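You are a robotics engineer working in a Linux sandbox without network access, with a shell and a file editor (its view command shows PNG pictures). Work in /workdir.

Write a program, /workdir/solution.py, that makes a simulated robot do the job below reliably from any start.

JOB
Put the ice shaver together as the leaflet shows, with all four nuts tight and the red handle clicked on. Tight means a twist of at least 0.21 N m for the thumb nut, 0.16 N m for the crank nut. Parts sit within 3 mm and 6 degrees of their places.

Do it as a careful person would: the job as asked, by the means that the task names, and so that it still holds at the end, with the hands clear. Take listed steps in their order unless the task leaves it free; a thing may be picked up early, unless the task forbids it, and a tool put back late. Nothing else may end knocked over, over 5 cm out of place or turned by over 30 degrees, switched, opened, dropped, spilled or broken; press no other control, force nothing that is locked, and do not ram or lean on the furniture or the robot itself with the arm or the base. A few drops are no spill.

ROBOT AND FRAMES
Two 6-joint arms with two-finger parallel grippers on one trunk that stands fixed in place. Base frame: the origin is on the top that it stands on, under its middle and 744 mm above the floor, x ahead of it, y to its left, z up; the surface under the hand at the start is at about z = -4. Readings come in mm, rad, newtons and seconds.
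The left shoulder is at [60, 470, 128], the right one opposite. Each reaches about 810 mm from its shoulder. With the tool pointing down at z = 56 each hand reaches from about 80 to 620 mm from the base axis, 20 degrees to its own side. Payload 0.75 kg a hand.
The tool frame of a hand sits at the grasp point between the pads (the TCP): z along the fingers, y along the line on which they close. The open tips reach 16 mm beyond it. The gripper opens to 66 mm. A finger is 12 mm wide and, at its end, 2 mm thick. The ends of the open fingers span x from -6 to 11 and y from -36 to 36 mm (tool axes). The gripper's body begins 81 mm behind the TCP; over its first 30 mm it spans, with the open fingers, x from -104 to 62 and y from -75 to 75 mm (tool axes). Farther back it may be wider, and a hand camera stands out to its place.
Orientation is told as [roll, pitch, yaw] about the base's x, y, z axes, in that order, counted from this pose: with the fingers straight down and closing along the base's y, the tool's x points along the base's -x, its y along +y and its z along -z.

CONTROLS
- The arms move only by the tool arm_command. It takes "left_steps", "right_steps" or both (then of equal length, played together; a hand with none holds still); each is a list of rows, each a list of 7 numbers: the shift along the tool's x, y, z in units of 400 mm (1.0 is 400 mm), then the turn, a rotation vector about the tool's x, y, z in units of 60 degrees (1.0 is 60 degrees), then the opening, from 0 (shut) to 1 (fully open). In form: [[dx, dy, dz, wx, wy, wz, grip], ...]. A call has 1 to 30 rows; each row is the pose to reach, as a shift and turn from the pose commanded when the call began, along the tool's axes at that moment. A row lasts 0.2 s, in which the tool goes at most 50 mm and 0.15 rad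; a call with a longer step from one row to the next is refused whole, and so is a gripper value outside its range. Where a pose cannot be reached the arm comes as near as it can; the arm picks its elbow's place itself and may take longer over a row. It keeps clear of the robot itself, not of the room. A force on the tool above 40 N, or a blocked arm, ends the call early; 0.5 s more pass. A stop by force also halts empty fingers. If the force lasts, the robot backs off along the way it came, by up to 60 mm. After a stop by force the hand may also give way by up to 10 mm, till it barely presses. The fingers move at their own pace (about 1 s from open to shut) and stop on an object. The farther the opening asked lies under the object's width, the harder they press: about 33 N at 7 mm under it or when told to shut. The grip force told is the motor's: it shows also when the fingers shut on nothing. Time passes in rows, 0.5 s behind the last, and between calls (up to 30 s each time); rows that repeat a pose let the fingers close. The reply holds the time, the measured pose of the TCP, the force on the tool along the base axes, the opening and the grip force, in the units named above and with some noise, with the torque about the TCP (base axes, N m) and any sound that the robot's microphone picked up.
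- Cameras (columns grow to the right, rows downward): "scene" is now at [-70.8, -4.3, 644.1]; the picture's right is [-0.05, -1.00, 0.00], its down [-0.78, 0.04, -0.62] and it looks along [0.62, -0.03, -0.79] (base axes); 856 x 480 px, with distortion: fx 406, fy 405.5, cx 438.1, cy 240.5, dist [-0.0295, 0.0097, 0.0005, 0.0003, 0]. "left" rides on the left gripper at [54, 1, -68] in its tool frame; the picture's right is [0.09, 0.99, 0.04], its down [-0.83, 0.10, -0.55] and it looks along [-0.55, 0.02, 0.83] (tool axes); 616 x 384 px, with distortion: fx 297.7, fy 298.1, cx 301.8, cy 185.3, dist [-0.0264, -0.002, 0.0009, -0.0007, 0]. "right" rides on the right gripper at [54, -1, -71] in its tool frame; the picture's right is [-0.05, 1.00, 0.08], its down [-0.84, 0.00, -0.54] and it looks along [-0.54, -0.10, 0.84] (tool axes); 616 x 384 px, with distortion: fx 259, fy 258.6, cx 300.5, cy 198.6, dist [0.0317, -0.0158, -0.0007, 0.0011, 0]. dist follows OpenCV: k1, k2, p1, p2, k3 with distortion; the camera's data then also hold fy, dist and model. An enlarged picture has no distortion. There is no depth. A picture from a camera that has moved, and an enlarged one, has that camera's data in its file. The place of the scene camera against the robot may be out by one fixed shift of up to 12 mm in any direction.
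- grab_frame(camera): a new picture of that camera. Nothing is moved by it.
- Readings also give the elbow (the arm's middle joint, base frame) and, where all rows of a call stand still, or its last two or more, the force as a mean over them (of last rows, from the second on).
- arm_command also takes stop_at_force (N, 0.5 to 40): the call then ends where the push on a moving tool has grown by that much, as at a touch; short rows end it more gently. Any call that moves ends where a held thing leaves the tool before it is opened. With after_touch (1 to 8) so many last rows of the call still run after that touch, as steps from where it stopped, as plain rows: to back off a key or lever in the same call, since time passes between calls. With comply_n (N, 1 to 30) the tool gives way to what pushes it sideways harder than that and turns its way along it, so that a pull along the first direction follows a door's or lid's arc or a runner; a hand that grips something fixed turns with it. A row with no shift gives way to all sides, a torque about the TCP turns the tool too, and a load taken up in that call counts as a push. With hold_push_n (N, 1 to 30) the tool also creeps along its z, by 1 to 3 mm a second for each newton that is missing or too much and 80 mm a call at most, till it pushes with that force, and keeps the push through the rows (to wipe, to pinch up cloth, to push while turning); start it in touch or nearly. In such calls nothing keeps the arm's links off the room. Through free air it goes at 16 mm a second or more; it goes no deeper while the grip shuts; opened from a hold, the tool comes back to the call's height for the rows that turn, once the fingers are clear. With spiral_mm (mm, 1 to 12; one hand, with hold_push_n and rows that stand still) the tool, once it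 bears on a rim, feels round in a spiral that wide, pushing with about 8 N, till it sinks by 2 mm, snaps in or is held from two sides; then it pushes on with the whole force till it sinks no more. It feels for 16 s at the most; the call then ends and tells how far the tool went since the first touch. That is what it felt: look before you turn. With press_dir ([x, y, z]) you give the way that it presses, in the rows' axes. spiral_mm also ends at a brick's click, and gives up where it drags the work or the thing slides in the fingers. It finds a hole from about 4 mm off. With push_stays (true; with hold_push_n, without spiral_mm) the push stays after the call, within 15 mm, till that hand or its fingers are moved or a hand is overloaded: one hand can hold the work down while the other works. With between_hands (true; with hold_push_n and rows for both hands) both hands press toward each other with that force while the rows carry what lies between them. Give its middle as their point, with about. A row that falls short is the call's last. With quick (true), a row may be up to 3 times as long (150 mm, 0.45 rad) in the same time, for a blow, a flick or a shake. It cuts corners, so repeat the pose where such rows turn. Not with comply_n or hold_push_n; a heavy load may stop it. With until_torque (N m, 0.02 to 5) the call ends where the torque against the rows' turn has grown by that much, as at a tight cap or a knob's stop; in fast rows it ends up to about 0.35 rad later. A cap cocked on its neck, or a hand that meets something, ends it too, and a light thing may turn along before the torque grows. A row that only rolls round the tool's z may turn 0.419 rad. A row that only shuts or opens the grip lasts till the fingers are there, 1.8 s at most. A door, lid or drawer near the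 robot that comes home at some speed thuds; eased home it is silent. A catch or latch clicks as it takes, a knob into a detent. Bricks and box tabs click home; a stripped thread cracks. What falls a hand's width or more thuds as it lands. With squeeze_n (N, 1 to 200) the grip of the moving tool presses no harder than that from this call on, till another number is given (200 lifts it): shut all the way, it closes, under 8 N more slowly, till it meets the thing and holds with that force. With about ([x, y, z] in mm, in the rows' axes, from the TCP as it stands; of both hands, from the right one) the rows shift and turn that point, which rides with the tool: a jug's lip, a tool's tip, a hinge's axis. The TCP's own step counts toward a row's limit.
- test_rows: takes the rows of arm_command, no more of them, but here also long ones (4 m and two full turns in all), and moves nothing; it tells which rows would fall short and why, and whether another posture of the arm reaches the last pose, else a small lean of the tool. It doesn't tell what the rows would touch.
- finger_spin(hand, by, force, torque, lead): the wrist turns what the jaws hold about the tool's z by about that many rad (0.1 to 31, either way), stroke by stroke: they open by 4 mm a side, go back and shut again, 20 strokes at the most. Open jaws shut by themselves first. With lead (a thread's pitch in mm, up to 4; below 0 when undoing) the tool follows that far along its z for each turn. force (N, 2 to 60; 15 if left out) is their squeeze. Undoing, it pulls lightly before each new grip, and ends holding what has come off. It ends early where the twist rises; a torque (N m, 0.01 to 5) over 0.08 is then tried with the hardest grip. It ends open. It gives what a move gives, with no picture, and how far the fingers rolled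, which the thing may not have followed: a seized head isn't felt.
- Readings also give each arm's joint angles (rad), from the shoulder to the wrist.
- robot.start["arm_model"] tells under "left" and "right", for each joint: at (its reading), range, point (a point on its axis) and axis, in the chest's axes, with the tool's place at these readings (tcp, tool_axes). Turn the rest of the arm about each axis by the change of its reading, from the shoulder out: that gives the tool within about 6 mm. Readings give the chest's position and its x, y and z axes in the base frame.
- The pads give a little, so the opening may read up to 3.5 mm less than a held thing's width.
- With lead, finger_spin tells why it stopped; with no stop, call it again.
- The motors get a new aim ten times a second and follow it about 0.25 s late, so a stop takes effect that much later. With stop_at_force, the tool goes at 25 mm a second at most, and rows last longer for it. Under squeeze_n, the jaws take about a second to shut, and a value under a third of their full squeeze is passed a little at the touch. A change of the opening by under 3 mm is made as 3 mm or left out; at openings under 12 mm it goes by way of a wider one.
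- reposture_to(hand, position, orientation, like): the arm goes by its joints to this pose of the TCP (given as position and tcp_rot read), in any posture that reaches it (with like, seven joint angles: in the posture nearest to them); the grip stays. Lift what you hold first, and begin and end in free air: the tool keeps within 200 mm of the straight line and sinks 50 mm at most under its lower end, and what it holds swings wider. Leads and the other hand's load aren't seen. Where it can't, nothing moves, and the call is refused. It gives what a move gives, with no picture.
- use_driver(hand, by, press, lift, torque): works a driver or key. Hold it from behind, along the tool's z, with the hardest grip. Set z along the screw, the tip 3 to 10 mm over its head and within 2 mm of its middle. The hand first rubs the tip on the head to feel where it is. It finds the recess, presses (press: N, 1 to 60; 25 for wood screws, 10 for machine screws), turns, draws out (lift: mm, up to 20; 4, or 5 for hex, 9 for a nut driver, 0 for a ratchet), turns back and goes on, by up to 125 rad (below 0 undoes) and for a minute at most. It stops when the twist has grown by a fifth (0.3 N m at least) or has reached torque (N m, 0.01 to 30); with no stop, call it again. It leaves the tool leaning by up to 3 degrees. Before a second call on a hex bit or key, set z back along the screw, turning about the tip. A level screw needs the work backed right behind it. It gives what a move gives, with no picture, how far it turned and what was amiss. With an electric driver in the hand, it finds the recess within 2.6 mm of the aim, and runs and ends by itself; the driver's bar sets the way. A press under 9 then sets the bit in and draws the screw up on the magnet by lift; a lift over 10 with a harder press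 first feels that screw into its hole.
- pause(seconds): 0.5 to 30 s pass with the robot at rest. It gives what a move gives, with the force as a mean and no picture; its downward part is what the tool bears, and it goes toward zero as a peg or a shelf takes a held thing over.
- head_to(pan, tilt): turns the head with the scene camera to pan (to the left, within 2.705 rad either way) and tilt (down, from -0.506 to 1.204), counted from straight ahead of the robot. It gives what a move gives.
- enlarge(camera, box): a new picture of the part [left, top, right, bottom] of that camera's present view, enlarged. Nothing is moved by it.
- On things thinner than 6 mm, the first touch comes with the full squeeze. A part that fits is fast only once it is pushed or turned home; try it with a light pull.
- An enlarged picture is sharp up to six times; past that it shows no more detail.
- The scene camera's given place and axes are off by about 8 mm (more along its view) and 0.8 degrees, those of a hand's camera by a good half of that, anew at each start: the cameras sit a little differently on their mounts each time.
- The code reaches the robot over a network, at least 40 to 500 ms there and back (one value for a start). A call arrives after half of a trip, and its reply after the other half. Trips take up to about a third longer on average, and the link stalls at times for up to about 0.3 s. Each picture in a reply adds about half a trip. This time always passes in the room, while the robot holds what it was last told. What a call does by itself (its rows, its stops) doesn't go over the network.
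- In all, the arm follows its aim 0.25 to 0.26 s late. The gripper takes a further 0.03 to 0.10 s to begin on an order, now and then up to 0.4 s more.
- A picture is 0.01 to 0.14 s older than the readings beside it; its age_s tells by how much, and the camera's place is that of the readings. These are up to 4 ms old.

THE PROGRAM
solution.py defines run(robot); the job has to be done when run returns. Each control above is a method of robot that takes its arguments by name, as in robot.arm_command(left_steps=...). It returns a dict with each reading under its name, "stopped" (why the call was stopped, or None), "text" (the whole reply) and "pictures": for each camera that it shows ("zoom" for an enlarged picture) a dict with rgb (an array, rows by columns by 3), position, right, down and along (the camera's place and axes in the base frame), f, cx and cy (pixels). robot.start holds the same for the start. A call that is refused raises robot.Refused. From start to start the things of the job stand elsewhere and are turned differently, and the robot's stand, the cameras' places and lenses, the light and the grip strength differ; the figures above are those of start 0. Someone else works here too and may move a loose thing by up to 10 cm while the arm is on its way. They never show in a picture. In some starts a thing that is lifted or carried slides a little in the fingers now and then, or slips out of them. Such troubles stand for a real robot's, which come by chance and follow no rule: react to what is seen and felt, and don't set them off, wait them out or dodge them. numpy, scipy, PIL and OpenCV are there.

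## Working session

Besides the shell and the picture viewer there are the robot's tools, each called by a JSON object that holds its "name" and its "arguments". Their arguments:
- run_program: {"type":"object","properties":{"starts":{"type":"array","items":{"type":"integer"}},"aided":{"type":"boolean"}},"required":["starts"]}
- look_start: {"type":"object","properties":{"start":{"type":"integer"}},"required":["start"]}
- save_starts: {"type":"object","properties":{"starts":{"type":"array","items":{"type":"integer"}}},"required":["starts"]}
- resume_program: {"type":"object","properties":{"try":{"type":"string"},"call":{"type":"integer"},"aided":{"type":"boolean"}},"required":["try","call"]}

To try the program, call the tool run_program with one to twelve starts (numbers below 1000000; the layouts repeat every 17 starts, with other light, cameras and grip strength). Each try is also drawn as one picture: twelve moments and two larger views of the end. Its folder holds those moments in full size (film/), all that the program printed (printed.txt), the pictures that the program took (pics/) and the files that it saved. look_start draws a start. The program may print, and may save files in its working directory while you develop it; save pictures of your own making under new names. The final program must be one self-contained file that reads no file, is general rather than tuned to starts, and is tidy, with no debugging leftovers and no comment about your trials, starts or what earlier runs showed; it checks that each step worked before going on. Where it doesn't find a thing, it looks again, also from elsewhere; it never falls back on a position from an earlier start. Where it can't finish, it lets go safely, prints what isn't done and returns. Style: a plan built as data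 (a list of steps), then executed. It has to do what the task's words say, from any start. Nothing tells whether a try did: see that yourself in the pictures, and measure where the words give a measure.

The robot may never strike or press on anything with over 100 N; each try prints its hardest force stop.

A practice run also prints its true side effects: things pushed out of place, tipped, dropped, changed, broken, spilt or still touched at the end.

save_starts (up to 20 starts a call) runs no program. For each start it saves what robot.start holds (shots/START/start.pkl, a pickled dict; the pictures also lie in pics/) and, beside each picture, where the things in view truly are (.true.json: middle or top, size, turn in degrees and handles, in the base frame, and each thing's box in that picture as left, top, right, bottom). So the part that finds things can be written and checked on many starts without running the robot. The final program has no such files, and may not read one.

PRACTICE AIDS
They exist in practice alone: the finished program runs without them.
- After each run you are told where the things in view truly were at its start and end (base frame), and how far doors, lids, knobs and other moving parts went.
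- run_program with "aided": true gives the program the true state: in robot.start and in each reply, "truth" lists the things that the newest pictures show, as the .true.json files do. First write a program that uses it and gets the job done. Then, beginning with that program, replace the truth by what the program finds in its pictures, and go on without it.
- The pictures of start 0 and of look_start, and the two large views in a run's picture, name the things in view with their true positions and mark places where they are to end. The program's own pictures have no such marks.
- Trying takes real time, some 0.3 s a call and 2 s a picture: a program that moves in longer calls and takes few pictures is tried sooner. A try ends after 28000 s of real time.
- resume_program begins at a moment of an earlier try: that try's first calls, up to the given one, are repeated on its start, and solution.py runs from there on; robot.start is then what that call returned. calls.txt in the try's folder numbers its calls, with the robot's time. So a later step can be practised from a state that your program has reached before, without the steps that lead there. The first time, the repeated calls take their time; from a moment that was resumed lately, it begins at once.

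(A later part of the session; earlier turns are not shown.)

```bash
cd /workdir; cat src/40_arms*
```

```text
# ---------------------------------------------------------------- arms

class Trouble(Exception):
    """Something did not go as planned."""


class Camera(Frame):
    def __init__(self, robot, name, T, parent=None):
        super().__init__(T, parent)
        self.robot, self.name = robot, name
        self.picture = robot.start["pictures"][name]
        self.lens = View(self.picture, self)

    def wide(self):
        self.picture = self.robot.grab_frame(camera=self.name)["pictures"][self.name]
        return View(self.picture, self)

    def close(self, centre, half):
        """An enlarged view that spans about half (mm, across and down) to each side of a point."""
        limits = self.lens.limits
        half = np.clip(np.divide(half, self.lens.pixel_size(centre)), 20, limits / 2)
        middle = np.clip(self.lens.project(centre), half, limits - half)
        reply = self.robot.enlarge(camera=self.name, box=np.r_[middle - half, middle + half].round().tolist())
        self.picture = reply["pictures"]["zoom"]
        return View(self.picture, self)


class Linkage:
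    """An arm's joints: swing, lean of the upper arm, elbow bend, forearm roll, wrist bend and tool roll."""

    AXES = np.eye(3)[[2, 1, 1, 2, 1, 2]]
    LOW = np.array([-2.0, -0.6, 0.25, -2.6, 0.25, -3.0])
    HIGH = np.array([2.0, 1.37, 2.8, 2.6, 2.17, 3.0])
    SOFTNESS = np.array([0, 2.1, 2.0, 10, 10, 0]) / 1000

    def __init__(self, start, side):
        model = start["arm_model"][side]
        shoulder, elbow, wrist = np.array(model["point"], float)[[1, 3, 5]]
        self.shoulder = shoulder + start["chest position"]
        self.upper, self.fore, self.tool = norm(elbow - shoulder), norm(wrist - elbow), norm(model["tcp"] - wrist)

    def frames(self, q):
        """The tool's pose, and a point on each joint's axis with that axis."""
        p, R, points, axes = self.shoulder, np.eye(3), [], []
        for axis, angle, length in zip(self.AXES, q, (0, self.upper, self.fore, 0, self.tool, 0)):
            points.append(p)
            axes.append(R @ axis)
            R = R @ turn(axis * angle)
            p = p + length * R[:, 2]
        return pose(p, R), np.array(points), np.array(axes)

    def forward(self, q):
        return self.frames(q)[0]

    def joints(self, T):
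        d = T[:3, 3] - self.tool * T[:3, 2] - self.shoulder
        bend = np.arccos(np.clip((d @ d - self.upper ** 2 - self.fore ** 2) / (2 * self.upper * self.fore), -1, 1))
        swing = np.arctan2(d[1], d[0])
        lean = np.arctan2(norm(d[:2]), d[2]) - np.arctan2(self.fore * np.sin(bend), self.upper + self.fore * np.cos(bend))
        R = (turn(UP * swing) @ turn((0, lean + bend, 0))).T @ T[:3, :3]
        return np.array([swing, lean, bend, np.arctan2(R[1, 2], R[0, 2]), lean_of(R), np.arctan2(R[2, 1], -R[2, 0])])

    def allows(self, q, spare=0.03):
        """Whether the joints are within range, with the elbow kept off the wall to the right of the bench."""
        elbow = self.shoulder[1] + self.upper * np.sin(q[1]) * np.sin(q[0])
        return min(*(q - self.LOW), *(self.HIGH - q), (elbow + abs(self.shoulder[1]) + 40) / self.upper) > spare

    def spine(self, q):
        """Points along the middle of the upper arm and the forearm."""
        points = self.frames(q)[1]
        return np.vstack([np.linspace(points[1], points[2], 8), np.linspace(points[2], points[3], 10)])

    def loads(self, q):
        """The torque of the arm's own weight at each joint (N m)."""
        _, points, axes = self.frames(q)
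        masses = ((2, (points[1] + points[2]) / 2, 0.8), (3, (points[2] + 2 * points[3]) / 3, 0.75),
                  (5, (points[4] + points[5]) / 2, 0.9))
        across = np.cross(axes, UP)
        return 9.81e-3 * sum(kg * ((at - points) * across).sum(1) * (np.arange(6) < n) for n, at, kg in masses)

    def torques(self, q, point, force):
        """The torque at each joint with which a point of the tool exerts a force (N m)."""
        T, points, axes = self.frames(q)
        return np.cross(axes, carry(T, point) - points) @ force / 1000

    def stiction(self, q):
        """How far each moving joint trails its aim."""
        return np.array([4.0, 2 + 1.3 * self.loads(q)[1], 10.0, 2.4, 4.0, 5.2]) / 1000

    def command(self, q):
        """The pose to ask for, so that the arm sags to the joints q."""
        return self.forward(q - self.SOFTNESS * self.loads(q))


FINGERTIP = np.array([3.0, 0.0, 15.5])
OPEN = 66.0
LINK = 45.0
FINGER = np.vstack([box((-3, 9), (-0.5, 2.5), (16.3,)), box((-30, 24), (4, 34), (-60,))])
PALM = [box((-30, 24), (-76, 76), (-112, -79)), box((-30, 24), (-62, 62), (-81, -60)),
        box((-105, 20), (-28, 28), (-140, -80)), box((-35, 35), (-38, 38), (-235, -110))]
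LENS = box((38, 68), (-15, 15), (-100, -56))


def finger_shape(side):
    shape = Shape().block(FINGER * (1, side, 1))
    outer, far, near = np.array([(8, 1.5, 15.5), (-1.87, -0.15, 15.5), (8, -0.05, 15.5)])
    for ends in ((outer, outer + (6.97, 15.26, -35)), (far, far + (-18.2, 5.05, -50)), (far, near), (near, outer)):
        shape.line(*np.multiply(ends, (1, side, 1)))
    return shape


def cloud(corners, gap):
    """Points that fill a convex solid, about gap apart."""
    share = np.linspace(0, 1, 25)[:, None, None, None]
    points = np.vstack([corners, (corners[:, None] * share + corners * (1 - share)).reshape(-1, 3)])
    return points[np.unique((points // gap), axis=0, return_index=True)[1]]


FINGER_POINTS = cloud(FINGER, 5)
PALM_POINTS = np.vstack([cloud(corners, 14) for corners in PALM + [LENS]])


def gripper_points(*openings):
    finger = np.vstack([FINGER_POINTS + (0, opening / 2, 0) for opening in openings])
    return np.vstack([finger, finger * (1, -1, 1), PALM_POINTS])


class Hand(Frame):
    """An arm with its gripper, at its true pose: the readings, put right by errors that are learnt from pictures."""

    OFFSETS, SAG, TOOL, STAND, DRIFT, SCALE = *(slice(k, k + 6) for k in range(0, 30, 6)), 30
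    SPREAD = np.r_[[0.045] * 6, 1e-4, 0.008, 0.008, 0.03, 0.03, 1e-4, [3] * 3, [0.015] * 3, [8] * 3, [0.015] * 3,
                   [0.7] * 3, [0.003] * 3, 0.025]
    PLAY = np.diag(np.r_[[0.25] * 3, [0.001] * 3] ** 2)

    def __init__(self, robot, side, head):
        super().__init__(np.eye(4))
        self.robot, self.side, self.head = robot, side, head
        self.linkage = Linkage(robot.start, side)
        self.errors, self.covariance = np.zeros(len(self.SPREAD)), np.diag(self.SPREAD ** 2)
        self.mount = inverse(self.told(robot.start)) @ camera_pose(robot.start["pictures"][side])
        self.camera = Camera(robot, side, self.mount.copy(), self)
        self.fingers = [Body(finger_shape(sign), np.eye(4), parent=self) for sign in (1, -1)]
        palm = Shape()
        for corners in PALM:
            palm.block(corners)
        self.forearm = Body(Shape().solid(LINK, -self.linkage.fore, 30), np.eye(4), parent=self)
        self.bodies = self.fingers + [Body(shape, np.eye(4), parent=self) for shape in (palm, Shape().block(LENS))]
        self.bodies.append(self.forearm)
        self.q = self.aim = self.linkage.joints(self.told(robot.start))
        self.opening, self.held, self.aim_known, self.snaps = OPEN, None, True, 0
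        self.read(robot.start)

    def told(self, reply):
        return pose(reply[self.side + "_position"], Rotation.from_euler("xyz", reply[self.side + "_tcp_rot"]).as_matrix() @ DOWN)

    def read(self, reply):
        self.reply = reply
        self.snaps += any(sound in reply.get("text", "") for sound in ("snap", "click"))
        self.width = reply[self.side + "_grip_width"]
        self.force, self.torque = (np.array(reply[self.side + name], float) for name in ("_wrist_force", "_torque"))
        for finger, sign in zip(self.fingers, (1, -1)):
            finger.T = pose((0, sign * self.width / 2, 0))
        self.moved_to(self.told(reply))

    def moved_to(self, told):
        q = self.linkage.joints(told)
        kept = np.ones(len(self.errors))
        kept[self.DRIFT] = np.exp(-norm(q - self.q) / 0.6)
        self.errors *= kept
        self.covariance = self.covariance * np.outer(kept, kept) + np.diag((1 - kept ** 2) * self.SPREAD ** 2)
        self.q, self.T = q, self.predict(q, self.errors)
        self.forearm.T = pose(-UP * self.linkage.tool, turn(-UP * q[5]) @ turn((0, -q[4], 0)))

    def predict(self, q, errors):
        arm = self.linkage.forward(q + errors[self.OFFSETS] + errors[self.SAG] * self.linkage.loads(q))
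        T = step_pose(errors[self.STAND]) @ arm @ step_pose(errors[self.TOOL] + errors[self.DRIFT])
        T[:3, 3] += errors[self.SCALE] * (carry(T, self.camera.T[:3, 3]) - self.head.p)
        return T

    def joints_for(self, T):
        """The joint readings at which the tool truly has this pose."""
        errors, T = self.errors, T.copy()
        T[:3, 3] -= errors[self.SCALE] / (1 + errors[self.SCALE]) * (carry(T, self.camera.T[:3, 3]) - self.head.p)
        arm = inverse(step_pose(errors[self.STAND])) @ T @ inverse(step_pose(errors[self.TOOL] + errors[self.DRIFT]))
        q = level = self.linkage.joints(arm) - errors[self.OFFSETS]
        for _ in range(2):
            q = level - errors[self.SAG] * self.linkage.loads(q)
        return q

    def belief(self):
        """This hand as a loose frame for a fit."""
        self.rates = np.stack([step_between(self.T, self.predict(self.q, self.errors + nudge)) / 1e-5
                               for nudge in np.eye(len(self.errors)) * 1e-5], 1)
        return Loose(self, self.rates @ self.covariance @ self.rates.T + self.PLAY)

    def learn(self, belief):
        """Takes in where a fit has put this hand."""
        gain = self.covariance @ self.rates.T @ belief.weight
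        self.errors = self.errors + gain @ step_between(belief.mean, self.T)
        self.covariance = self.covariance - gain @ (np.linalg.inv(belief.weight) - belief.covariance) @ gain.T
        self.errors[self.DRIFT] += step_between(self.predict(self.q, self.errors), self.T)
        self.T = self.predict(self.q, self.errors)

    def view(self, centre=None, half=None):
        view = self.camera.wide() if centre is None else self.camera.close(centre, half)
        self.moved_to(camera_pose(self.camera.picture) @ inverse(self.mount))
        return view

    def send(self, aims, **options):
        """Plays joint aims as rows."""
        short, limits = [], (45, 0.4 if options.get("quick") else 0.14)
        for before, after in zip([self.aim] + aims, aims):
            step = step_between(self.linkage.command(before), self.linkage.command(after))
            short += list(np.linspace(before, after, int((norm(step.reshape(2, 3)) / limits).max()) + 2)[1:])
        for first in range(0, len(short), 20):
            origin, chunk = self.linkage.command(self.aim), short[first:first + 20]
            steps = np.array([step_between(origin, self.linkage.command(q)) for q in chunk])
            rows = np.c_[steps[:, :3] / 400, steps[:, 3:] / np.radians(60), np.full(len(chunk), self.opening / OPEN)]
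            try:
                self.read(self.robot.arm_command(**{self.side + "_steps": rows.tolist()}, **options))
            except self.robot.Refused as refusal:
                raise Trouble(f"the {self.side} arm refused: {refusal}")
            stopped = self.reply["stopped"] or ("short by" in self.reply["text"] and "out of reach")
            if stopped:
                self.aim, self.aim_known = self.q, False
                raise Trouble(f"the {self.side} arm stopped: {stopped}")
            self.aim = chunk[-1]

    def follow(self, path, **options):
        """Moves the joints along a path, with each aim led by as much as friction holds the joint back."""
        lead, extreme, aims = self.aim - self.q, self.q, []
        for q in path:
            stiction = self.linkage.stiction(q)
            way = np.sign(q - extreme) * (np.abs(q - extreme) > 0.15 * stiction)
            lead = np.where(way != 0, way * stiction, lead)
            extreme = np.where(way != 0, q, extreme)
            aims.append(q + lead)
        self.send(aims, **options)

    def straight(self, goal, pace, start=None):
        """A joint path along a straight line, pace (mm) to a row."""
        start = self.T if start is None else start
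        step = step_between(start, goal)
        count = int(max(norm(step[:3]) / pace, norm(step[3:]) / 0.09)) + 1
        return [self.joints_for(start @ step_pose(step * (k + 1) / count)) for k in range(count)]

    def swing(self, start, end):
        """A path on which all joints turn evenly."""
        poses = [self.linkage.forward(q) for q in np.linspace(start, end, 9)]
        steps = np.array([step_between(a, b) for a, b in zip(poses, poses[1:])])
        count = int(8 * max(norm(steps[:, :3]).max() / 28, norm(steps[:, 3:]).max() / 0.1)) + 1
        return list(np.linspace(start, end, count + 1)[1:])

    def go(self, path):
        if not self.linkage.allows(path[-1], 0):
            raise Trouble(f"the {self.side} arm does not reach there")
        self.follow(path)

    def line_to(self, goal, pace=12.0):
        self.go(self.straight(goal, pace))

    def glide(self, goal, pace=10.0):
        """A slow move in free air, whose end also shows how far the robot's aim is from where it was believed."""
        start, path = self.q, self.straight(goal, pace)
        self.go(path)
        moved = np.abs(self.q - start) > 0.6 * self.linkage.stiction(start)
        self.aim = self.aim + 0.3 * moved * np.clip(self.q - path[-1], -0.012, 0.012)

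    def ease(self):
        """Stops pressing on whatever the hand touches."""
        self.send([self.q + 0.2 * np.clip(self.aim - self.q, -0.01, 0.01)])

    def wrist_for(self, q, goal, point):
        """The joints q with the wrist set so that a point of the tool lies plumb over its place in the goal pose."""
        T = self.predict(q, self.errors)
        miss = np.r_[(carry(goal, point) - carry(T, point))[:2], turn_vector(goal @ inverse(T))[2]]
        told, points, axes = self.linkage.frames(q)
        rates = np.c_[np.cross(axes, carry(told, point) - points)[:, :2], axes[:, 2]][3:].T
        return q + np.r_[0, 0, 0, np.linalg.solve(rates, miss).clip(-0.05, 0.05)]

    def trim(self, goal, point, within=0.5):
        """Lines a point of the tool up with the goal by the wrist, while friction holds the large joints still."""
        for _ in range(4):
            if norm((carry(goal, point) - carry(self.T, point))[:2]) > within:
                aim = self.wrist_for(self.q, goal, point)
                aim += np.clip(aim - self.q, -0.001, 0.001)
                self.send([aim + (0, 0.006, 0, 0, 0, 0), aim])

    def lowered(self, goal, point, depth):
        """The aim that lowers a point of the tool by the shoulder alone, with the wrist keeping it over the goal."""
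        shoulder = np.eye(6)[1]
        lean = depth / norm((carry(self.T, point) - self.linkage.shoulder)[:2])
        return self.wrist_for(self.q + shoulder * lean, goal, point) + shoulder * self.linkage.stiction(self.q)

    def above(self, goal, point=FINGERTIP):
        return (carry(self.T, point) - carry(goal, point))[2]

    def dip(self, goal, point):
        """Lowers a trimmed tool the last few millimetres to the goal."""
        depth = max(self.above(goal, point), 0)
        self.send([self.lowered(goal, point, way) for way in np.linspace(0, depth, int(depth / 4) + 2)])

    def wiggle(self, goal, point, depth):
        """Circles and rocks the tool while it bears down lightly, so that a caught part finds its way."""
        aim, phase = self.lowered(goal, point, depth), np.arange(1, 19) * np.pi / 3
        swell = np.sin(phase / 6) ** 2
        self.send(list(aim + np.c_[np.zeros((18, 3)), 0.016 * np.cos(phase), 0.016 * np.sin(phase),
                                   0.05 * np.sin(1.5 * phase)] * np.sqrt(swell)[:, None]))

    def bearing(self, q, point, force):
        """The joints q, each led by as much as it gives when a point of the tool presses down with that force."""
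        return q + self.linkage.SOFTNESS * self.linkage.torques(q, point, -UP * force)

    def press(self, goal, point, force):
        """Presses straight down at the goal."""
        q = self.joints_for(goal)
        aim = self.bearing(q, point, force) + self.linkage.stiction(q) * (0, 0.6, 0.6, 0, 0, 0)
        self.send([(self.aim + aim) / 2, aim, aim])

    def push(self, q, force):
        """Leans on what the hand holds at the joints q, with a force along the room's axes."""
        torques = self.linkage.torques(q, (0, 0, 0), force)
        self.send([q + self.linkage.SOFTNESS * torques + self.linkage.stiction(q) * np.clip(2 * torques, -1, 1)])

    def twisting(self):
        """The torque against a clockwise turn of the tool."""
        return -self.torque @ self.linkage.forward(self.q)[:3, 2]

    def grip(self, opening, squeeze=200):
        self.opening = float(np.clip(opening, 0, OPEN))
        self.send([self.aim], squeeze_n=squeeze)

    def take_aim(self):
        """After a stop the robot's own aim is unknown; a small move to and fro in free air shows it."""
        if not self.aim_known:
            start, lags = self.aim, []
            for aim in (start + 3 * self.linkage.stiction(start) * (1, -1, -1, -1, 1, 1), start):
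                self.send(self.swing(self.aim, aim) + [aim])
                lags.append(self.aim - self.q)
            self.aim, self.aim_known = self.aim - np.mean(lags, 0), True
```

```bash
cd /workdir; cat src/50_bench* src/60_cell*
```

```text
# ---------------------------------------------------------------- the bench

def is_coloured(rgb, name):
    hsv = cv2.cvtColor(rgb.reshape(1, -1, 3) / 255, cv2.COLOR_RGB2HSV).reshape(rgb.shape)
    hue, saturation, value = np.moveaxis(hsv, -1, 0)
    return {
        None: value >= 0,
        "teal": (abs(hue - 170) < 45) & (saturation > 0.25),
        "yellow": (abs(hue - 54) < 32) & (saturation > 0.3),
        "red": (abs(wrap(hue, 360)) < 25) & (saturation > 0.45),
        "pale": (saturation < 0.38) & (value > 0.3),
        "black": (saturation < 0.45) & (value < 0.42),
    }[name]


class Part(Body):
    def __init__(self, kind, T, size):
        super().__init__(SHAPES[kind], T, size)
        self.kind, self.looks = kind, LOOKS[kind]

    def looks_right(self, views, shifts=(0, 0, 0)):
        """Whether the views show the part's colour where it is, or would be after each shift."""
        radius, height = self.looks.patch
        patch = self.to_world(circle(12) * radius + UP * height) + np.expand_dims(shifts, -2)
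        return is_coloured(best_view(views, self.to_world(UP * height)).colour(patch), self.looks.colour)

    def overlaps(self, other):
        return (norm(self.p - other.p) < 15 or self.gap(other.to_world(other.shape.corners)) < -1.5
                or other.gap(self.to_world(self.shape.corners)) < -1.5)

    def sliding(self, spread, lift=0.05):
        """This part as a loose frame that stays on its face."""
        return Loose(self, [spread, spread, lift, 1e-4, 1e-4, spread / 50 if self.looks.period else 1e-4])


class Bench:
    """What is known of the table and of the parts on it, in the frame of the levelled scene camera."""

    GAZE = {"pan": -0.17, "tilt": 0.94}
    AREA = np.array([(40, -620), (600, 460)])
    PLAIN = 0.4

    def __init__(self, robot):
        self.robot = robot
        self.head = Camera(robot, "scene", camera_pose(robot.start["pictures"]["scene"]))
        self.size, self.table = 1.0, -4.0
        self.base, self.parts, self.trays = None, [], []

    def search(self, kind, views, area, size, hiders=()):
        """Places in an area at which the views show a part of this kind: (score, part), best first."""
        probe = Part(kind, np.eye(4), size)
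        grid = 4.0 if probe.looks.period else 2.5
        yaws = np.radians(np.arange(0, probe.looks.period or 1, 6.0))
        counts = np.ceil((area[1] - area[0]) / 80)
        cell = (area[1] - area[0]) / counts
        peaks = []
        for index in np.ndindex(*counts.astype(int)):
            probe.T = upright((*(area[0] + cell * np.add(index, 0.5)), self.table + probe.looks.level * size))
            peaks += scan(views, probe, cell / 2, grid, yaws)
        found = []
        for _, T in sorted(peaks, key=lambda peak: -peak[0])[:40]:
            part, ray = Part(kind, T, size), T[:3, 3] - views[0].camera.p
            part.T[:3, 3] += ray * (self.ground(kind, part.p) - part.p[2]) / ray[2]
            view = best_view(views, part.middle)
            fit([(view, [part], [part, *hiders])], [part.sliding(4, 1 if self.trays else 4)], (5, 3, 2))
            found.append((likeness(view, part, hiders) * (1.0 if part.looks_right(views) else 0.4), part))
        return sorted(found, key=lambda item: -item[0])

    def rescale(self, factor):
        """Grows the whole scene about the camera, which leaves its pictures as they are."""
        eye = self.head.p
        self.size *= factor
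        self.table = eye[2] + factor * (self.table - eye[2])
        for body in self.parts + self.trays:
            body.T[:3, 3] = eye + factor * (body.p - eye)
            body.size = self.size

    def level(self, views, told):
        """Fits the camera's lean and the parts' size, given that the parts stand on a level table."""
        for part in self.parts:
            ray = part.p - self.head.p
            part.T[:3, 3] += ray * (self.table + part.looks.level * self.size - part.p[2]) / ray[2]
        loose = [Loose(self.head, [25] * 3 + [0.015] * 3, told)] + [part.sliding(20, 0.3) for part in self.parts]
        fit([(view, self.parts, self.parts) for view in views], loose, (5, 3, 2, 1.5))
        shift = told[:3, 3] - self.head.p
        for frame in [self.head] + self.parts:
            frame.T[:3, 3] += shift
        table, self.table = self.table, self.table + shift[2]
        self.rescale((table - told[2, 3]) / (self.table - told[2, 3]))

    def gather(self, kinds, views, hiders=()):
        """Adds the missing parts of these kinds, the plainest first."""
        found = []
        for kind in kinds:
            if self.missing(kind):
                found += self.search(kind, views, self.AREA, self.size, [*self.parts, *hiders])
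        for score, part in sorted(found, key=lambda item: -item[0]):
            if score > self.PLAIN and self.missing(part.kind) and not any(part.overlaps(other) for other in self.parts):
                self.parts.append(part)
                note(score < 0.5 or hiders, "found", part.kind, score, part.p)

    def missing(self, kind):
        return LOOKS[kind].count - sum(part.kind == kind for part in self.parts)

    def fitted(self, kind):
        return next(part for part in self.shaver() if part.kind == kind)

    def shaver(self):
        return [part for part in self.parts if self.base in part.chain()]

    def loose(self, kind=None):
        return [part for part in self.parts if part.parent is None and part is not self.base and kind in (None, part.kind)]

    def tiles(self):
        return [self.head.close(np.array([x, y, 0.0]), (260, 146)) for x in (140, 290, 460) for y in (230, -70, -370)]

    def survey(self):
        self.robot.head_to(**self.GAZE)
        self.head.wide()
        told = camera_pose(self.head.picture)
        self.head.T, self.base, self.parts, self.trays = told.copy(), None, [], []
        views = self.tiles()
        middle = np.array([(200, -240), (480, 80)])
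        found = [item for size in (0.95, 1.0, 1.06) for item in self.search("base", views, middle, size)]
        if not found:
            raise Trouble("the base is not seen")
        _, base = max(found, key=lambda item: item[0])
        base.T = upright(base.p, wrap(yaw_of(base.T) + np.pi / 2, 2 * np.pi / 3) - np.pi / 2)
        self.base, self.parts, self.size = base, [base], base.size
        self.level(views, told)
        for kinds in (["deck", "head", "disc", "chamber"], list(LOOKS), list(LOOKS)):
            self.gather(kinds, views)
            self.level(views, told)
        for name, side in (("left tray", 1), ("right tray", -1)):
            places = np.array([part.p for part in self.parts if side * (part.p[1] - base.p[1]) > 0])
            if len(places) < 4:
                raise Trouble(f"the parts on the {name} are not seen")
            middle = (places.min(0) + places.max(0)) / 2
            self.trays.append(Body(SHAPES[name], upright((*middle[:2], self.table)), self.size))
        self.find_trays([])

    def find_trays(self, hiders):
        view = self.head.wide()
        for tray in self.trays:
            sights, start, tries = [(view, [tray], [tray, *self.parts, *hiders])], tray.T, []
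            for move in [np.eye(4)] + likeliest(sights, start, [span(60, 4), span(60, 4), 0, 0, 0, span(0.4, 0.025)], 4):
                tray.T = move @ start
                fit(sights, [Loose(tray, [5, 5, 0.05, 1e-4, 1e-4, 0.05])], (3, 2, 1.2))
                tries.append((likeness(view, tray, self.parts + hiders), tray.T))
            tray.T = max(tries, key=lambda item: item[0])[1]
            note(max(t[0] for t in tries) < 0.45, "tray", np.array([t[0] for t in tries]), step_between(start, tray.T) * DEG)

    def ground(self, kind, place):
        """The height at which a part of this kind stands at a place: on a tray or on the bare table."""
        on_tray = any((np.abs(tray.to_own(place)) < tray.shape.corners.max(0))[:2].all() for tray in self.trays)
        return self.table + LOOKS[kind].level * self.size * (on_tray or not self.trays)

    def find_shaver(self, views, hiders):
        """Finds the base again, with all that is on it."""
        base, tries = self.base, []
        start, area = base.T, base.p[:2] + [[-140], [140]]
        for place in [base.p] + [part.p for _, part in self.search("base", views, area, self.size, hiders)[:2]]:
            base.T = upright((*place[:2], start[2, 3]), yaw_of(start))
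            sights = [(best_view(views, base.middle), self.shaver(), self.shaver() + hiders)]
            move, = likeliest(sights, base.T, [span(6, 2), span(6, 2), 0, 0, 0, span(1.05, 0.035)])
            base.T = move @ base.T
            tries.append((quality(fit(sights, [base.sliding(5)], (5, 3, 2, 1.5))), base.T))
        base.T = max(tries, key=lambda item: item[0])[1]
        note(norm(step_between(start, base.T) * DEG) > 2, "shaver", [round(t[0], 2) for t in tries], step_between(start, base.T) * DEG)

    def review(self, hiders):
        """Looks the table over again, and finds whatever is no longer where it was."""
        views = self.tiles()
        self.find_shaver(views, hiders)
        self.find_trays(hiders)
        for part in self.loose():
            view, start = best_view(views, part.middle), part.T
            fit([(view, [part], self.parts + hiders)], [part.sliding(3)])
            if likeness(view, part, self.parts + hiders) < self.PLAIN:
                note(True, "gone", part.kind, likeness(view, part, self.parts + hiders), start[:3, 3])
                self.parts.remove(part)
        self.gather(list(LOOKS), views, hiders)

    def is_bare(self, spot):
        """Whether the table is free of anything around a spot."""
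        view = self.head.close(spot, (140, 80))
        pixels = view.project(np.vstack([spot + circle(24) * radius for radius in (8, 16, 24, 32)]))
        if not view.inside(pixels).all():
            return False
        colours = view.smooth[tuple(pixels.astype(int).T[::-1])]
        return bool(np.percentile(norm(unit(colours) - unit(np.median(view.smooth, (0, 1)))), 97) < 0.08)


# ---------------------------------------------------------------- two hands at the bench

def tool_pose(tip, yaw, tilt):
    """The tool with its fingertips at tip, facing along yaw and pointing outward by tilt."""
    R = turn(UP * yaw) @ turn((0, -tilt, 0)) @ DOWN
    return pose(tip - R @ FINGERTIP, R)


def facing(T):
    """The yaw of a tool pose."""
    return np.arctan2(-T[0, 1], T[1, 1])


def raised(T, height):
    return pose(UP * height) @ T


class Cell:
    """Moves the hands about the bench, and keeps track of them and of the parts with all three cameras."""

    SEEN = 0.33

    def __init__(self, robot):
        self.bench = Bench(robot)
        self.right, self.left = self.hands = [Hand(robot, side, self.bench.head) for side in ("right", "left")]
        self.post = Body(Shape().solid(55, -20, 75).solid(30, 0, 600, 0, (-15, 0)), np.eye(4))
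        self.watcher = None

    def other(self, hand):
        return self.left if hand is self.right else self.right

    def sights(self, views, bodies=None):
        bodies = self.bench.parts if bodies is None else bodies
        everything = self.bench.parts + self.left.bodies + self.right.bodies
        lenses = {hand.camera: hand.bodies[2:] for hand in self.hands}
        return [(view, bodies, [body for body in everything if body not in lenses.get(view.camera, ())])
                for view in views]

    def seen(self, views, part, blur=0.7):
        """How well each view bears a part out."""
        return np.array([likeness(view, part, hiders, blur) for view, _, hiders in self.sights(views)])

    # room to move

    def clearance(self, hand, points, T, ignore=()):
        """How near the arm and the given points of the tool come to anything else when the tool is at T."""
        spine = hand.linkage.spine(hand.linkage.joints(T))
        P, girth = np.vstack([carry(T, points), spine]), np.repeat([0, LINK + 10], [len(points), len(spine)])
        least = 60.0
        for body in self.bench.parts + self.bench.trays + self.other(hand).bodies + [self.post]:
            if body not in ignore and body.parent is not hand:
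                near = norm(P - body.middle) - girth < body.shape.ball[1] * body.size + least
                if near.any():
                    least = min(least, (body.size * body.shape.distance(body.to_own(P[near])) - girth[near]).min())
        return least

    def within_reach(self, hand, T):
        """The pose, shifted toward or away from the shoulder as far as the arm needs to reach it."""
        inward = unit((hand.linkage.shoulder - T[:3, 3]) * (1, 1, 0))
        for shift in sorted(range(-120, 200, 5), key=abs):
            q = hand.joints_for(pose(inward * shift) @ T)
            if q[2] > 0.33 and hand.linkage.allows(q):
                return pose(inward * shift) @ T
        return T

    def lift(self, hand, height, pace=13.0):
        """Takes the hand straight up, drawing it in only where the arm's reach ends."""
        stages = np.linspace(0, height, int(abs(height) / 25) + 2)[1:]
        poses = [hand.T] + [self.within_reach(hand, raised(hand.T, stage)) for stage in stages]
        hand.go([q for start, end in zip(poses, poses[1:]) for q in hand.straight(end, pace, start)])

    def travel(self, hand, goal):
        """Takes the hand up, across and down to a pose, no higher than is needed to pass everything."""
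        points = gripper_points(max(hand.width, hand.opening))
        if hand.held:
            points = np.vstack([points, carry(hand.held.T, hand.held.shape.points() * hand.held.size)])
        routes = []
        for height in max(hand.p[2], goal[2, 3]) + np.arange(0, 260, 20):
            up, over = (self.within_reach(hand, raised(T, height - T[2, 3])) for T in (hand.T, goal))
            ends = hand.joints_for(up), hand.joints_for(over)
            poses = [self.within_reach(hand, hand.predict(q, hand.errors))
                     for q in np.linspace(*ends, 2 * len(hand.swing(*ends)) + 1)]
            room = min(self.clearance(hand, points, T) for T in poses) if hand.linkage.allows(ends[1]) else 0
            routes.append((room, up, [hand.joints_for(T) for T in poses[2::2]]))
            if room > 18 or height > 340:
                break
        room, up, across = max(routes, key=lambda route: route[0])
        if room < 5:
            raise Trouble(f"the {hand.side} hand has no free way")
        if norm(up[:3, 3] - hand.p) > 3:
            self.lift(hand, up[2, 3] - hand.p[2], 26)
        hand.take_aim()
        hand.go(across)
        if norm(goal[:3, 3] - hand.p) > 6:
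            hand.glide(goal, 18)

    def park(self, hand):
        if self.watcher is hand:
            self.watcher = None
        goal = pose(hand.linkage.shoulder * (1, 0.95, 1) + (240, 0, 140), DOWN)
        if norm(goal[:3, 3] - hand.p) > 30:
            self.travel(hand, goal)

    def watch(self, hand):
        """Puts an idle hand where its camera sees the shaver from the side."""
        if self.watcher is hand:
            return
        base = self.bench.base.p
        way = base - hand.linkage.shoulder
        for aside, tilt in product(np.arange(0, 1.3, 0.15), (0.75, 0.55)):
            yaw = np.arctan2(way[1], way[0]) - aside * np.sign(way[1])
            goal = tool_pose(carry(upright(base, yaw), (-360 * tilt, 0, 185)), yaw, tilt)
            if hand.linkage.allows(hand.joints_for(raised(goal, 60))) and self.clearance(hand, gripper_points(OPEN), goal) > 35:
                self.travel(hand, goal)
                hand.grip(OPEN)
                self.watcher = hand
                self.localise(hand)
                return

    def make_way(self, hand):
        """Clears the shaver for this hand to work on, with the other one watching."""
        if self.watcher is hand:
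            self.park(hand)
        self.watch(self.other(hand))

    # learning the robot's errors

    def find_camera(self, hand):
        """Finds where the hand's camera truly sits, from how it sees the fingers."""
        sights = []
        for opening in (12, 38, OPEN):
            hand.grip(opening)
            sights.append((hand.view(), [Body(finger.shape, finger.T, parent=hand) for finger in hand.fingers], []))
        tries = []
        for move in likeliest(sights, hand.T, [span(9, 1.0), span(9, 1.0), span(9, 1.5), 0, 0, 0], 3):
            hand.camera.T = inverse(move @ hand.T) @ hand.T @ hand.mount
            traces = fit(sights, [Loose(hand.camera, [5] * 3 + [0.008] * 3, hand.mount)], (5, 3, 2, 1.5))
            tries.append((quality(traces), hand.camera.T))
        hand.camera.T = max(tries, key=lambda item: item[0])[1]
        note(False, "camera", hand.side, [round(t[0], 2) for t in tries], step_between(hand.mount, hand.camera.T))

    def localise(self, hand):
        """Finds the hand's true pose from the parts that its camera sees. Tells whether that worked."""
        sights = self.sights([hand.view()], self.bench.shaver() + self.bench.loose())
        belief, tries = hand.belief(), []
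        doubt = 3.2 * np.sqrt(np.diag(np.linalg.inv(belief.weight))[3:].max()) + 0.025
        ranges = [0, 0, 0, span(doubt, 0.011), span(doubt, 0.011), span(doubt / 2, 0.03)]
        for move in likeliest(sights, hand.camera.world(), ranges, 3 if doubt > 0.07 else 1):
            hand.T = inverse(move) @ belief.mean
            traces = fit(sights, [belief], (7, 5, 3, 2, 1.2))
            tries.append((quality(traces), hand.T, belief.covariance))
        score, hand.T, belief.covariance = max(tries, key=lambda item: item[0])
        note(score < 0.5, "localise", hand.side, round(doubt, 3), score, step_between(belief.mean, hand.T) * DEG)
        if score < 0.42:
            hand.T = belief.mean
            return False
        hand.learn(belief)
        return True

    def tour(self, hand):
        """Takes the hand's camera to one view of its side of the table after another. Tells if each showed the parts."""
        shoulder, base = hand.linkage.shoulder, self.bench.base
        tray = min(self.bench.trays, key=lambda tray: norm(tray.p - shoulder))
        for target, back, height, aside, tilt in ((tray, 60, 200, -0.5, 0), (tray, 30, 160, 0.6, 0), (tray, 130, 160, -0.2, 0.2),
                                                  (base, 170, 200, 0, 0.35), (base, 150, 170, -0.6, 0.1)):
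            way = (target.p - shoulder) * (1, 1, 0)
            yaw = np.arctan2(way[1], way[0]) - aside * np.sign(shoulder[1])
            tip = carry(upright(target.p, yaw), (-min(back, norm(way) - 230 * (1 + tilt)), 0, height))
            goal = self.within_reach(hand, tool_pose(tip, yaw, tilt))
            if self.clearance(hand, gripper_points(OPEN), goal) > 20:
                self.travel(hand, goal)
                yield self.localise(hand)

    def calibrate(self, hand):
        """Learns the arm's errors by looking at the parts from several poses."""
        looks = sum(self.tour(hand))
        if looks < 5:
            looks += sum(self.tour(hand))
        self.park(hand)
        if looks < 3:
            raise Trouble(f"the {hand.side} camera does not show the parts")

    def get_bearings(self):
        """Finds the parts and the robot's own errors; the arms' travel then gives the scene its true scale."""
        for hand in self.hands:
            self.park(hand)
            self.find_camera(hand)
        self.bench.survey()
        for hand in self.hands:
            self.calibrate(hand)
        stretch = 1 + np.average([hand.errors[Hand.SCALE] for hand in self.hands],
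                                 weights=[1 / hand.covariance[Hand.SCALE, Hand.SCALE] for hand in self.hands])
        self.bench.rescale(1 / stretch)
        for hand in self.hands:
            hand.errors[Hand.SCALE] = (1 + hand.errors[Hand.SCALE]) / stretch - 1
            hand.T = hand.predict(hand.q, hand.errors)
        note(True, "size", self.bench.size * 100, "table", self.bench.table, "parts", len(self.bench.parts))

    # seeing

    def at_shaver(self, point):
        return bool(norm((point - self.bench.base.p)[:2]) < 100 * self.bench.size)

    def look_for(self, kind):
        """Searches the table with the hands' cameras for a part that the scene camera does not show."""
        for hand in self.hands:
            self.park(self.other(hand))
            self.watcher = None
            hand.grip(OPEN)
            for _ in self.tour(hand):
                self.bench.gather([kind], [hand.view()], hand.fingers)
                if self.bench.loose(kind):
                    return
        raise Trouble(f"no {kind} is in sight")

    def pictures(self, hand, focus):
        views = [hand.view(), self.bench.head.close(focus - UP * 10, (150, 85))]
        if self.watcher and self.at_shaver(focus):
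            views.append(self.watcher.view(focus - UP * 20, (140, 90)))
        return views

    def adjust(self, views, part, frame, spread, ranges=None, others=()):
        """Fits the hands that took the views, the shaver, and a frame that carries a part.

        With ranges, the frame is first searched for that far about its believed pose.
        Returns how well each view then bears the part out.
        """
        hands = [hand for hand in self.hands if any(view.camera is hand.camera for view in views)]
        beliefs = [hand.belief() for hand in hands]
        loose = beliefs + [self.bench.base.sliding(1.0)] * self.at_shaver(part.p) + list(others)
        fit(self.sights(views, [other for other in self.bench.parts if other is not part]), loose, (7, 4, 2))
        if ranges:
            sights, start, world, tries = self.sights(views, [part]), frame.T, frame.world(), []
            for move in [np.eye(4)] + likeliest(sights, world, ranges, 3):
                frame.T = start @ inverse(world) @ move @ world
                guess = Loose(frame, spread)
                fit(sights, [guess], (5, 3, 2))
                tries.append(((self.seen(views, part).clip(0) ** 2).sum() * (1.0 if tries else 1.06), guess.mean, frame.T))
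            _, mean, frame.T = max(tries, key=lambda item: item[0])
            note(norm(step_between(start, frame.T) * DEG) > 3, "search", part.kind, np.array([t[0] for t in tries]), step_between(start, frame.T) * DEG)
        else:
            mean = frame.T
        loose.append(Loose(frame, spread, mean))
        traces = fit(self.sights(views), loose, (4, 2, 1.2))
        shown(views, traces, loose)
        for hand, belief in zip(hands, beliefs):
            hand.learn(belief)
        self.expect_near(views[1], part)
        return self.seen(views, part)

    def expect_near(self, view, part):
        """Makes sure that what is believed to stand about a part is still there."""
        (_, _, hiders), = self.sights([view])
        for group in [self.bench.shaver()] + [[other] for other in self.bench.loose() if other is not part]:
            found = [view.edges(body, hiders, 3.0) for body in group]
            scores = np.concatenate([view.agreement(pixels, normals, 1.2) for _, pixels, normals, _ in found])
            if len(scores) > 120 * len(group) and view.inside(view.project(group[-1].middle)) and scores.mean() < 0.17:
                raise Trouble(f"the {group[0].kind} is not where it was")

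    def look_at(self, hand, part, search=False):
        """Measures a standing part against the hand that is about to take it."""
        spread = [2, 2, 1.5, 1e-4, 1e-4, 0.04 if part.looks.period else 1e-4]
        ranges = search and [span(12, 1.5), span(12, 1.5), span(9, 3), 0, 0, 0]
        seen = self.adjust(self.pictures(hand, part.middle), part, part, spread, ranges)
        note(seen[0] < 0.42, "seen", part.kind, seen)
        if seen[0] < self.SEEN:
            raise Trouble(f"the {part.kind} is not where it was")
```

```bash
cd /workdir; sed -n 1,330p src/70_fitter*
```

```text
# ---------------------------------------------------------------- handling

Hold = namedtuple("Hold", "width tip offset tilt")
HOLDS = {
    "cup": Hold(1, 37, 29.4, 30),
    "leg": Hold(20, 60, 0, 20),
    "deck": Hold(4.3, 11, 31.85, 40),
    "thumb nut": Hold(28, 4.5, 0, 30),
    "disc": Hold(12, 5, 0, 20),
    "chamber": Hold(58, 46, 0, 30),
    "pusher": Hold(14, 68, 0, 40),
    "head": Hold(58, 9.5, 0, 40),
    "bush": Hold(30, 16, 0, 40),
    "crank": Hold(24, 11.5, 0, 40),
    "crank nut": Hold(28, 4.5, 0, 30),
    "handle": Hold(27, 24, 0, 40),
}

Grasp = namedtuple("Grasp", "hand tilt side pick_yaw put_yaw")
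Stroke = namedtuple("Stroke", "tilt first last")
Pinch = namedtuple("Pinch", "q force")


def holding_pose(part, at, yaw, tilt, side=1):
    hold = HOLDS[part.kind]
    tip = np.array([6.5 * np.tan(tilt), side * hold.offset * part.size, hold.tip * part.size + 4 * np.sin(tilt)])
    return tool_pose(carry(upright(at, yaw), tip), yaw, tilt)


def carrying_pose(part, goal, yaw):
    """The tool pose, facing about along yaw, at which the held part is upright at goal."""
    twist = wrap(yaw - facing(goal @ inverse(part.T)))
    if part.looks.period:
        twist -= wrap(twist, np.radians(part.looks.period))
    return goal @ upright((0, 0, 0), twist) @ inverse(part.T)


def opening_for(part, margin):
    return min(HOLDS[part.kind].width * part.size + 2 * margin, OPEN)


def twisted(T, axis, angle, drop=0.0):
    """A pose turned clockwise about an upright axis, and lowered."""
    return upright(axis - UP * drop, -angle) @ pose(-axis) @ T


class Fitter(Cell):
    """Takes parts and fits them to the shaver."""

    LEAD = 1.25 / (2 * np.pi)

    def __init__(self, robot):
        super().__init__(robot)
        self.mounted, self.grasp, self.shunned = {}, None, []
        self.pinch, self.snaps = None, 0

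    def seat(self, place, gate=None):
        """Where a part belongs, lined up with what it has to pass at a gate."""
        height = self.bench.fitted(place.support).to_world((*place.at, place.height))[2]
        kind, above = gate or (place.gates[-1][0], 0)
        guide = self.bench.fitted(kind)
        x, y, _ = guide.to_world((*place.at, (height - guide.p[2]) / guide.size + above))
        return upright((x, y, height), yaw_of(self.bench.base.T) + place.yaw)

    def holds(self, hand, part):
        width = HOLDS[part.kind].width * part.size
        return hand.opening == 0 and max(width - 4.5, 0.7) < hand.width < width + 3.5

    def look_in_hand(self, hand, guide=None):
        """Measures how the held part lies in the fingers, and the shaver against it."""
        part, others = hand.held, []
        if not self.holds(hand, part):
            raise Trouble(f"the {part.kind} has left the hand")
        if guide and guide is not self.bench.base:
            lean = 0.008 if guide.kind in LEANING else 1e-4
            others.append(Loose(guide, [0.4, 0.4, 0.2, lean, lean, 0.01 if guide.looks.period else 1e-4]))
        views = self.pictures(hand, part.p)
        pinch = Frame(pose(FINGERTIP), hand)
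        rock = span(0.1, 0.025) if HOLDS[part.kind].offset else 0
        swivel = span(0.15, 0.025) if part.looks.period else 0
        ranges = [span(3, 1.5), 0, np.arange(-3, 8, 1.5), rock, span(0.3, 0.03), swivel]
        lean = 0.008 if "nut" in part.kind else 0.03
        spread = [1.2, 0.5, 1.2, lean, lean, 0.03 if part.looks.period else 0.003]
        part.attach(pinch)
        try:
            seen = self.adjust(views, part, pinch, spread, ranges, others)
        finally:
            part.attach(hand)
        note(seen.max() < 0.42, "held", part.kind, seen)
        if seen.max() < self.SEEN:
            raise Trouble(f"the {part.kind} is not seen in the hand")

    # choosing a grasp

    def stance(self, hand, part, T, rise, *margins):
        """How awkward it is to come down by rise to the tool pose T; infinite where it cannot be done."""
        low, high = hand.joints_for(T), hand.joints_for(raised(T, rise))
        if not (hand.linkage.allows(low) and hand.linkage.allows(high)) or high[2] < 0.42 or abs(low[5]) > 2.7:
            return np.inf
        points = gripper_points(*(opening_for(part, margin) for margin in margins))
        room = min(self.clearance(hand, points, raised(T, height), [part] + self.other(hand).bodies)
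                   for height in (0, rise / 2, rise))
        if room < 1.5 or self.post.gap(carry(hand.linkage.forward(low), points)) < 0:
            return np.inf
        folded = low[2] > 2.42
        return 12 / room + 8 * max(0.8 - high[2], 0) + (4 if folded else 0.3) * abs(low[5]) + abs(low[3])

    def choose(self, hand, part, start, goal, rise):
        """The least awkward grasp with which this hand can take a part at start and put it at goal, or None."""
        hold, period = HOLDS[part.kind], np.radians(part.looks.period)
        yaws = np.radians(np.arange(-180, 180, 15))
        askew = yaw_of(start) - yaw_of(goal) if period else 0.0
        shunned = sum(6 * np.cos(yaws + askew - yaw) ** 4 for at, yaw in self.shunned if norm(at - start[:3, 3]) < 15)
        options = []
        for tilt, side in product(np.radians(np.arange(0, hold.tilt + 1, 10)), (1, -1) if hold.offset else (1,)):
            put = np.array([self.stance(hand, part, holding_pose(part, goal[:3, 3], yaw, tilt, side), rise, 4)
                            for yaw in yaws])
            if np.isfinite(put).any():
                pick = np.array([self.stance(hand, part, holding_pose(part, start[:3, 3], yaw + askew, tilt, side), 24, 6, 1)
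                                 for yaw in yaws])
                cost = (0.7 * pick + shunned)[:, None] + put + 3 * tilt
                if period:
                    cost[np.abs(wrap(yaws[:, None] - yaws, period)) > 0.01] = np.inf
                i, j = np.unravel_index(cost.argmin(), cost.shape)
                options.append((cost[i, j], Grasp(hand, tilt, side, yaws[i] + askew, yaws[j])))
        cost, grasp = min(options, key=lambda option: option[0], default=(np.inf, None))
        note(False, "choose", hand.side, part.kind, cost, grasp and np.degrees([grasp.tilt, grasp.pick_yaw, grasp.put_yaw]))
        return grasp if np.isfinite(cost) else None

    # taking and putting down

    def pick(self, part, grasp):
        hand, hold = grasp.hand, HOLDS[part.kind]

        def goal(height):
            return raised(holding_pose(part, part.p, grasp.pick_yaw, grasp.tilt, grasp.side), height)

        if self.watcher is hand:
            self.watcher = None
        if not self.watcher or self.clearance(hand, PALM_POINTS, goal(100), self.bench.parts + [self.post]) < 55:
            self.park(self.other(hand))
        hand.grip(opening_for(part, 6))
        self.travel(hand, self.within_reach(hand, goal(55)))
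        self.look_at(hand, part, search=True)
        self.shunned.append((part.p, grasp.pick_yaw))
        hand.glide(goal(21))
        self.look_at(hand, part)
        hand.line_to(goal(0), 6)
        note(hand.above(goal(0)) > 2, "at grasp", part.kind, hand.above(goal(0)), step_between(goal(0), hand.T) * DEG)
        if hand.above(goal(0)) > 2:
            hand.dip(goal(0), FINGERTIP)
        if hand.above(goal(0)) > 2.5:
            raise Trouble(f"the fingers met something beside the {part.kind}")
        hand.trim(goal(0), FINGERTIP, 1.2)
        hand.grip(0)
        note(False, "gripped", hand.width, hold.width * part.size, hand.reply[hand.side + "_grip_force"])
        if not self.holds(hand, part):
            raise Trouble(f"the fingers missed the {part.kind}")
        part.attach(hand)
        part.T[1, 3] = -grasp.side * hold.offset * part.size
        hand.held, self.grasp = part, grasp
        self.shunned.pop()
        self.lift(hand, 30)
        self.look_in_hand(hand)

    def release(self, hand, parent=None):
        part, hand.held = hand.held, None
        part.attach(parent)
        self.back_off(hand, part)

    def back_off(self, hand, part):
        hand.ease()
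        hand.grip(opening_for(part, 4))
        self.lift(hand, max(part.to_world(part.shape.corners)[:, 2]) + 25 - carry(hand.T, FINGERTIP)[2])

    def spots(self):
        """Bare places on the table between the arms, the roomiest first."""
        bodies = self.bench.parts + self.bench.trays + [self.post]
        spots = [np.array([x, y, self.bench.table]) for x, y in product((125, 145, 165), (0, -40, 40, -80, 80))]
        rooms = [min(body.gap([spot + UP * 10]) for body in bodies) for spot in spots]
        for room, spot in sorted(zip(rooms, spots), key=lambda item: abs(item[1][1]) - item[0]):
            if room > 40 and self.bench.is_bare(spot):
                yield spot

    def set_down(self, hand, goal, yaw):
        """Stands the held part on the table."""
        part = hand.held
        self.travel(hand, raised(carrying_pose(part, goal, yaw), 35))
        self.look_in_hand(hand)
        hand.glide(raised(carrying_pose(part, goal, yaw), 7))
        for _ in range(3):
            if hand.above(carrying_pose(part, goal, yaw)) > 1:
                hand.dip(raised(carrying_pose(part, goal, yaw), -2), part.T[:3, 3])
        note(abs(part.p[2] - goal[2, 3]) > 1.5, "set down", part.p - goal[:3, 3], lean_of(part.world()) * 57.3)
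        self.release(hand)
        part.T = upright((*part.p[:2], goal[2, 3]), yaw_of(part.T))

    def fetch(self, place):
        """Takes a part for this place with a hand that can fit it, passing it across the table if need be."""
        if not self.bench.loose(place.kind):
            self.look_for(place.kind)
        parts = sorted(self.bench.loose(place.kind), key=lambda part: norm(part.p))
        seat, rise = raised(self.seat(place), place.rest + 3), self.headroom(place) - place.rest - 3
        part = next((part for part in parts if self.at_shaver(part.p)), parts[0])
        for hand in self.hands:
            grasp = self.choose(hand, part, part.T, seat, rise)
            if grasp:
                return self.pick(part, grasp)
        for spot in self.spots():
            for (taker, giver), yaw in product((self.hands, self.hands[::-1]), (0, 1.5, -1.5)[:3 if part.looks.period else 1]):
                between = upright(spot, yaw_of(part.T) + yaw)
                first = self.choose(giver, part, part.T, between, 35)
                second = first and self.choose(taker, part, between, seat, rise)
                if second:
                    self.park(taker)
                    self.pick(part, first)
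                    self.set_down(giver, between, first.put_yaw)
                    return self.pick(part, second)
        raise Trouble(f"the {place.kind} is out of reach")

    # fitting

    def headroom(self, place):
        """How far over its seat a part is brought first."""
        return place.gates[0][1] * self.bench.size + 25

    def work_down(self, hand, goal, within=2.0):
        """Lowers the held part a short way, wiggling it if it catches. Tells how far it stays over the goal."""
        point = hand.held.T[:3, 3]
        hand.dip(goal, point)
        for depth in (2.5, 4.5):
            if hand.above(goal, point) > within:
                note(True, "caught", hand.held.kind, hand.above(goal, point), carry(hand.T, point) - carry(goal, point), hand.force)
                hand.wiggle(goal, point, depth)
                hand.dip(goal, point)
        return hand.above(goal, point)

    def insert(self, place):
        """Brings the held part down to its seat, lining it up before each narrow place."""
        hand = self.grasp.hand
        part, size = hand.held, self.bench.size

        def goal(gate, height):
            return raised(carrying_pose(part, self.seat(place, gate), self.grasp.put_yaw), height)

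        def slide(gate, height):
            """Goes down in stages, so that a jam shows before it is forced."""
            now = hand.above(goal(gate, 0))
            for stage in np.linspace(now, height, int(abs(now - height) / 20) + 2)[1:]:
                hand.line_to(goal(gate, stage), 7)
                if hand.above(goal(gate, stage)) > 5 and self.work_down(hand, goal(gate, stage), 3) > 3.5:
                    raise Trouble(f"the {part.kind} jams")

        def enter(gate):
            for _ in range(4):
                slide(gate, gate[1] * size + 7)
                for _ in range(3):
                    hand.trim(goal(gate, 0), part.T[:3, 3])
                    self.look_in_hand(hand, self.bench.fitted(gate[0]))
                    miss = part.p - self.seat(place, gate)[:3, 3]
                    note(False, "over the gate", gate, miss, lean_of(part.world()) * 57.3)
                    askew = norm(turn_vector(inverse(hand.T) @ goal(gate, 0))) > 0.04
                    if askew or miss[2] < gate[1] * size + 1:
                        hand.line_to(goal(gate, gate[1] * size + 7), 7)
                    elif norm(miss[:2]) < 0.7:
                        break
                if self.work_down(hand, goal(gate, max(gate[1] - 7, place.rest) * size)) < place.play + 0.5:
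                    return
            raise Trouble(f"the {part.kind} does not go in")

        over = self.within_reach(hand, goal(place.gates[0], self.headroom(place)))
        top = max(other.to_world(other.shape.corners)[:, 2].max() for other in self.bench.shaver())
        clear = max(top + 15 - carry(over, part.T[:3, 3])[2], 0)
        self.travel(hand, self.within_reach(hand, raised(over, clear)))
        self.watch(self.other(hand))
        self.look_in_hand(hand)
        hand.line_to(self.within_reach(hand, goal(place.gates[0], self.headroom(place) - 4)))
        for gate in place.gates:
            enter(gate)
        rest = place.rest * size
        if hand.above(goal(None, rest)) > 12:
            slide(None, rest + 6)
            hand.trim(goal(None, 0), part.T[:3, 3], 0.8)
        for _ in range(3):
            self.work_down(hand, goal(None, rest - 1), place.play + 1)
            self.look_in_hand(hand)
            miss = part.p - self.seat(place)[:3, 3]
            note(abs(miss[2] - rest) > 1.2, "down", part.kind, miss, lean_of(part.world()) * 57.3)
            if miss[2] < rest + place.play:
                return
        raise Trouble(f"the {part.kind} does not go home")

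    def inspect(self, hand, place, part):
        """Measures a part on the shaver, and tells how far it is over its seat."""
        spread = [1, 1, 1.5, 0.03, 0.03, 0.03 if part.looks.period else 1e-4]
        if "nut" in part.kind:
            spread = [0.4, 0.4, 1.5, 1e-4, 1e-4, 1e-4]
        views = self.pictures(hand, part.middle)
        seen = self.adjust(views, part, part, spread, [span(3, 1.5), span(3, 1.5), span(10, 1.0), 0, 0, 0])
        miss, lean = part.p - self.seat(place)[:3, 3], lean_of(part.world())
        note(False, "inspect", part.kind, seen, miss, lean * 57.3)
        sway = 2 if place.support in LEANING else 1
        if (seen.max() < self.SEEN or norm(miss[:2]) > 2.8 * sway or lean > 0.06 + 0.03 * sway
                or miss[2] > place.rest * part.size + place.play + 0.5):
            note(True, "inspect", part.kind, seen, miss, lean * 57.3)
            del self.mounted[place]
            part.attach(None)
            raise Trouble(f"the {part.kind} does not sit right")
        if part.kind not in LEANING:
            part.T = upright(part.T[:3, 3] + part.T[:3, 2] * (1, 1, 0) * part.shape.ball[0][2], yaw_of(part.T))
        return miss[2]

    def look_in_place(self, place):
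        """Counts a part that went missing as fitted, if it is seen in its place."""
        self.make_way(self.right)
        part = Part(place.kind, raised(self.seat(place), place.rest), self.bench.size)
        views = self.pictures(self.right, part.middle)[1:]
        sights = [(view, [part], [part, *hiders]) for view, _, hiders in self.sights(views)]
        part.T = likeliest(sights, part.T, [span(3, 1.5), span(3, 1.5), span(5, 1.0), 0, 0, 0])[0] @ part.T
        fit(sights, [part.sliding(1, 1.5)])
        note(True, "in place?", place.kind, self.seen(views, part), part.looks_right(views))
        if self.seen(views, part).max() > self.bench.PLAIN and part.looks_right(views):
            part.attach(self.bench.base)
            self.bench.parts.append(part)
            self.mounted[place] = part

    def mount(self, place):
        """Takes a part and puts it in its place."""
        empty = not any(hand.held for hand in self.hands)
        if place not in self.mounted and empty and self.grasp and self.bench.missing(place.kind):
```

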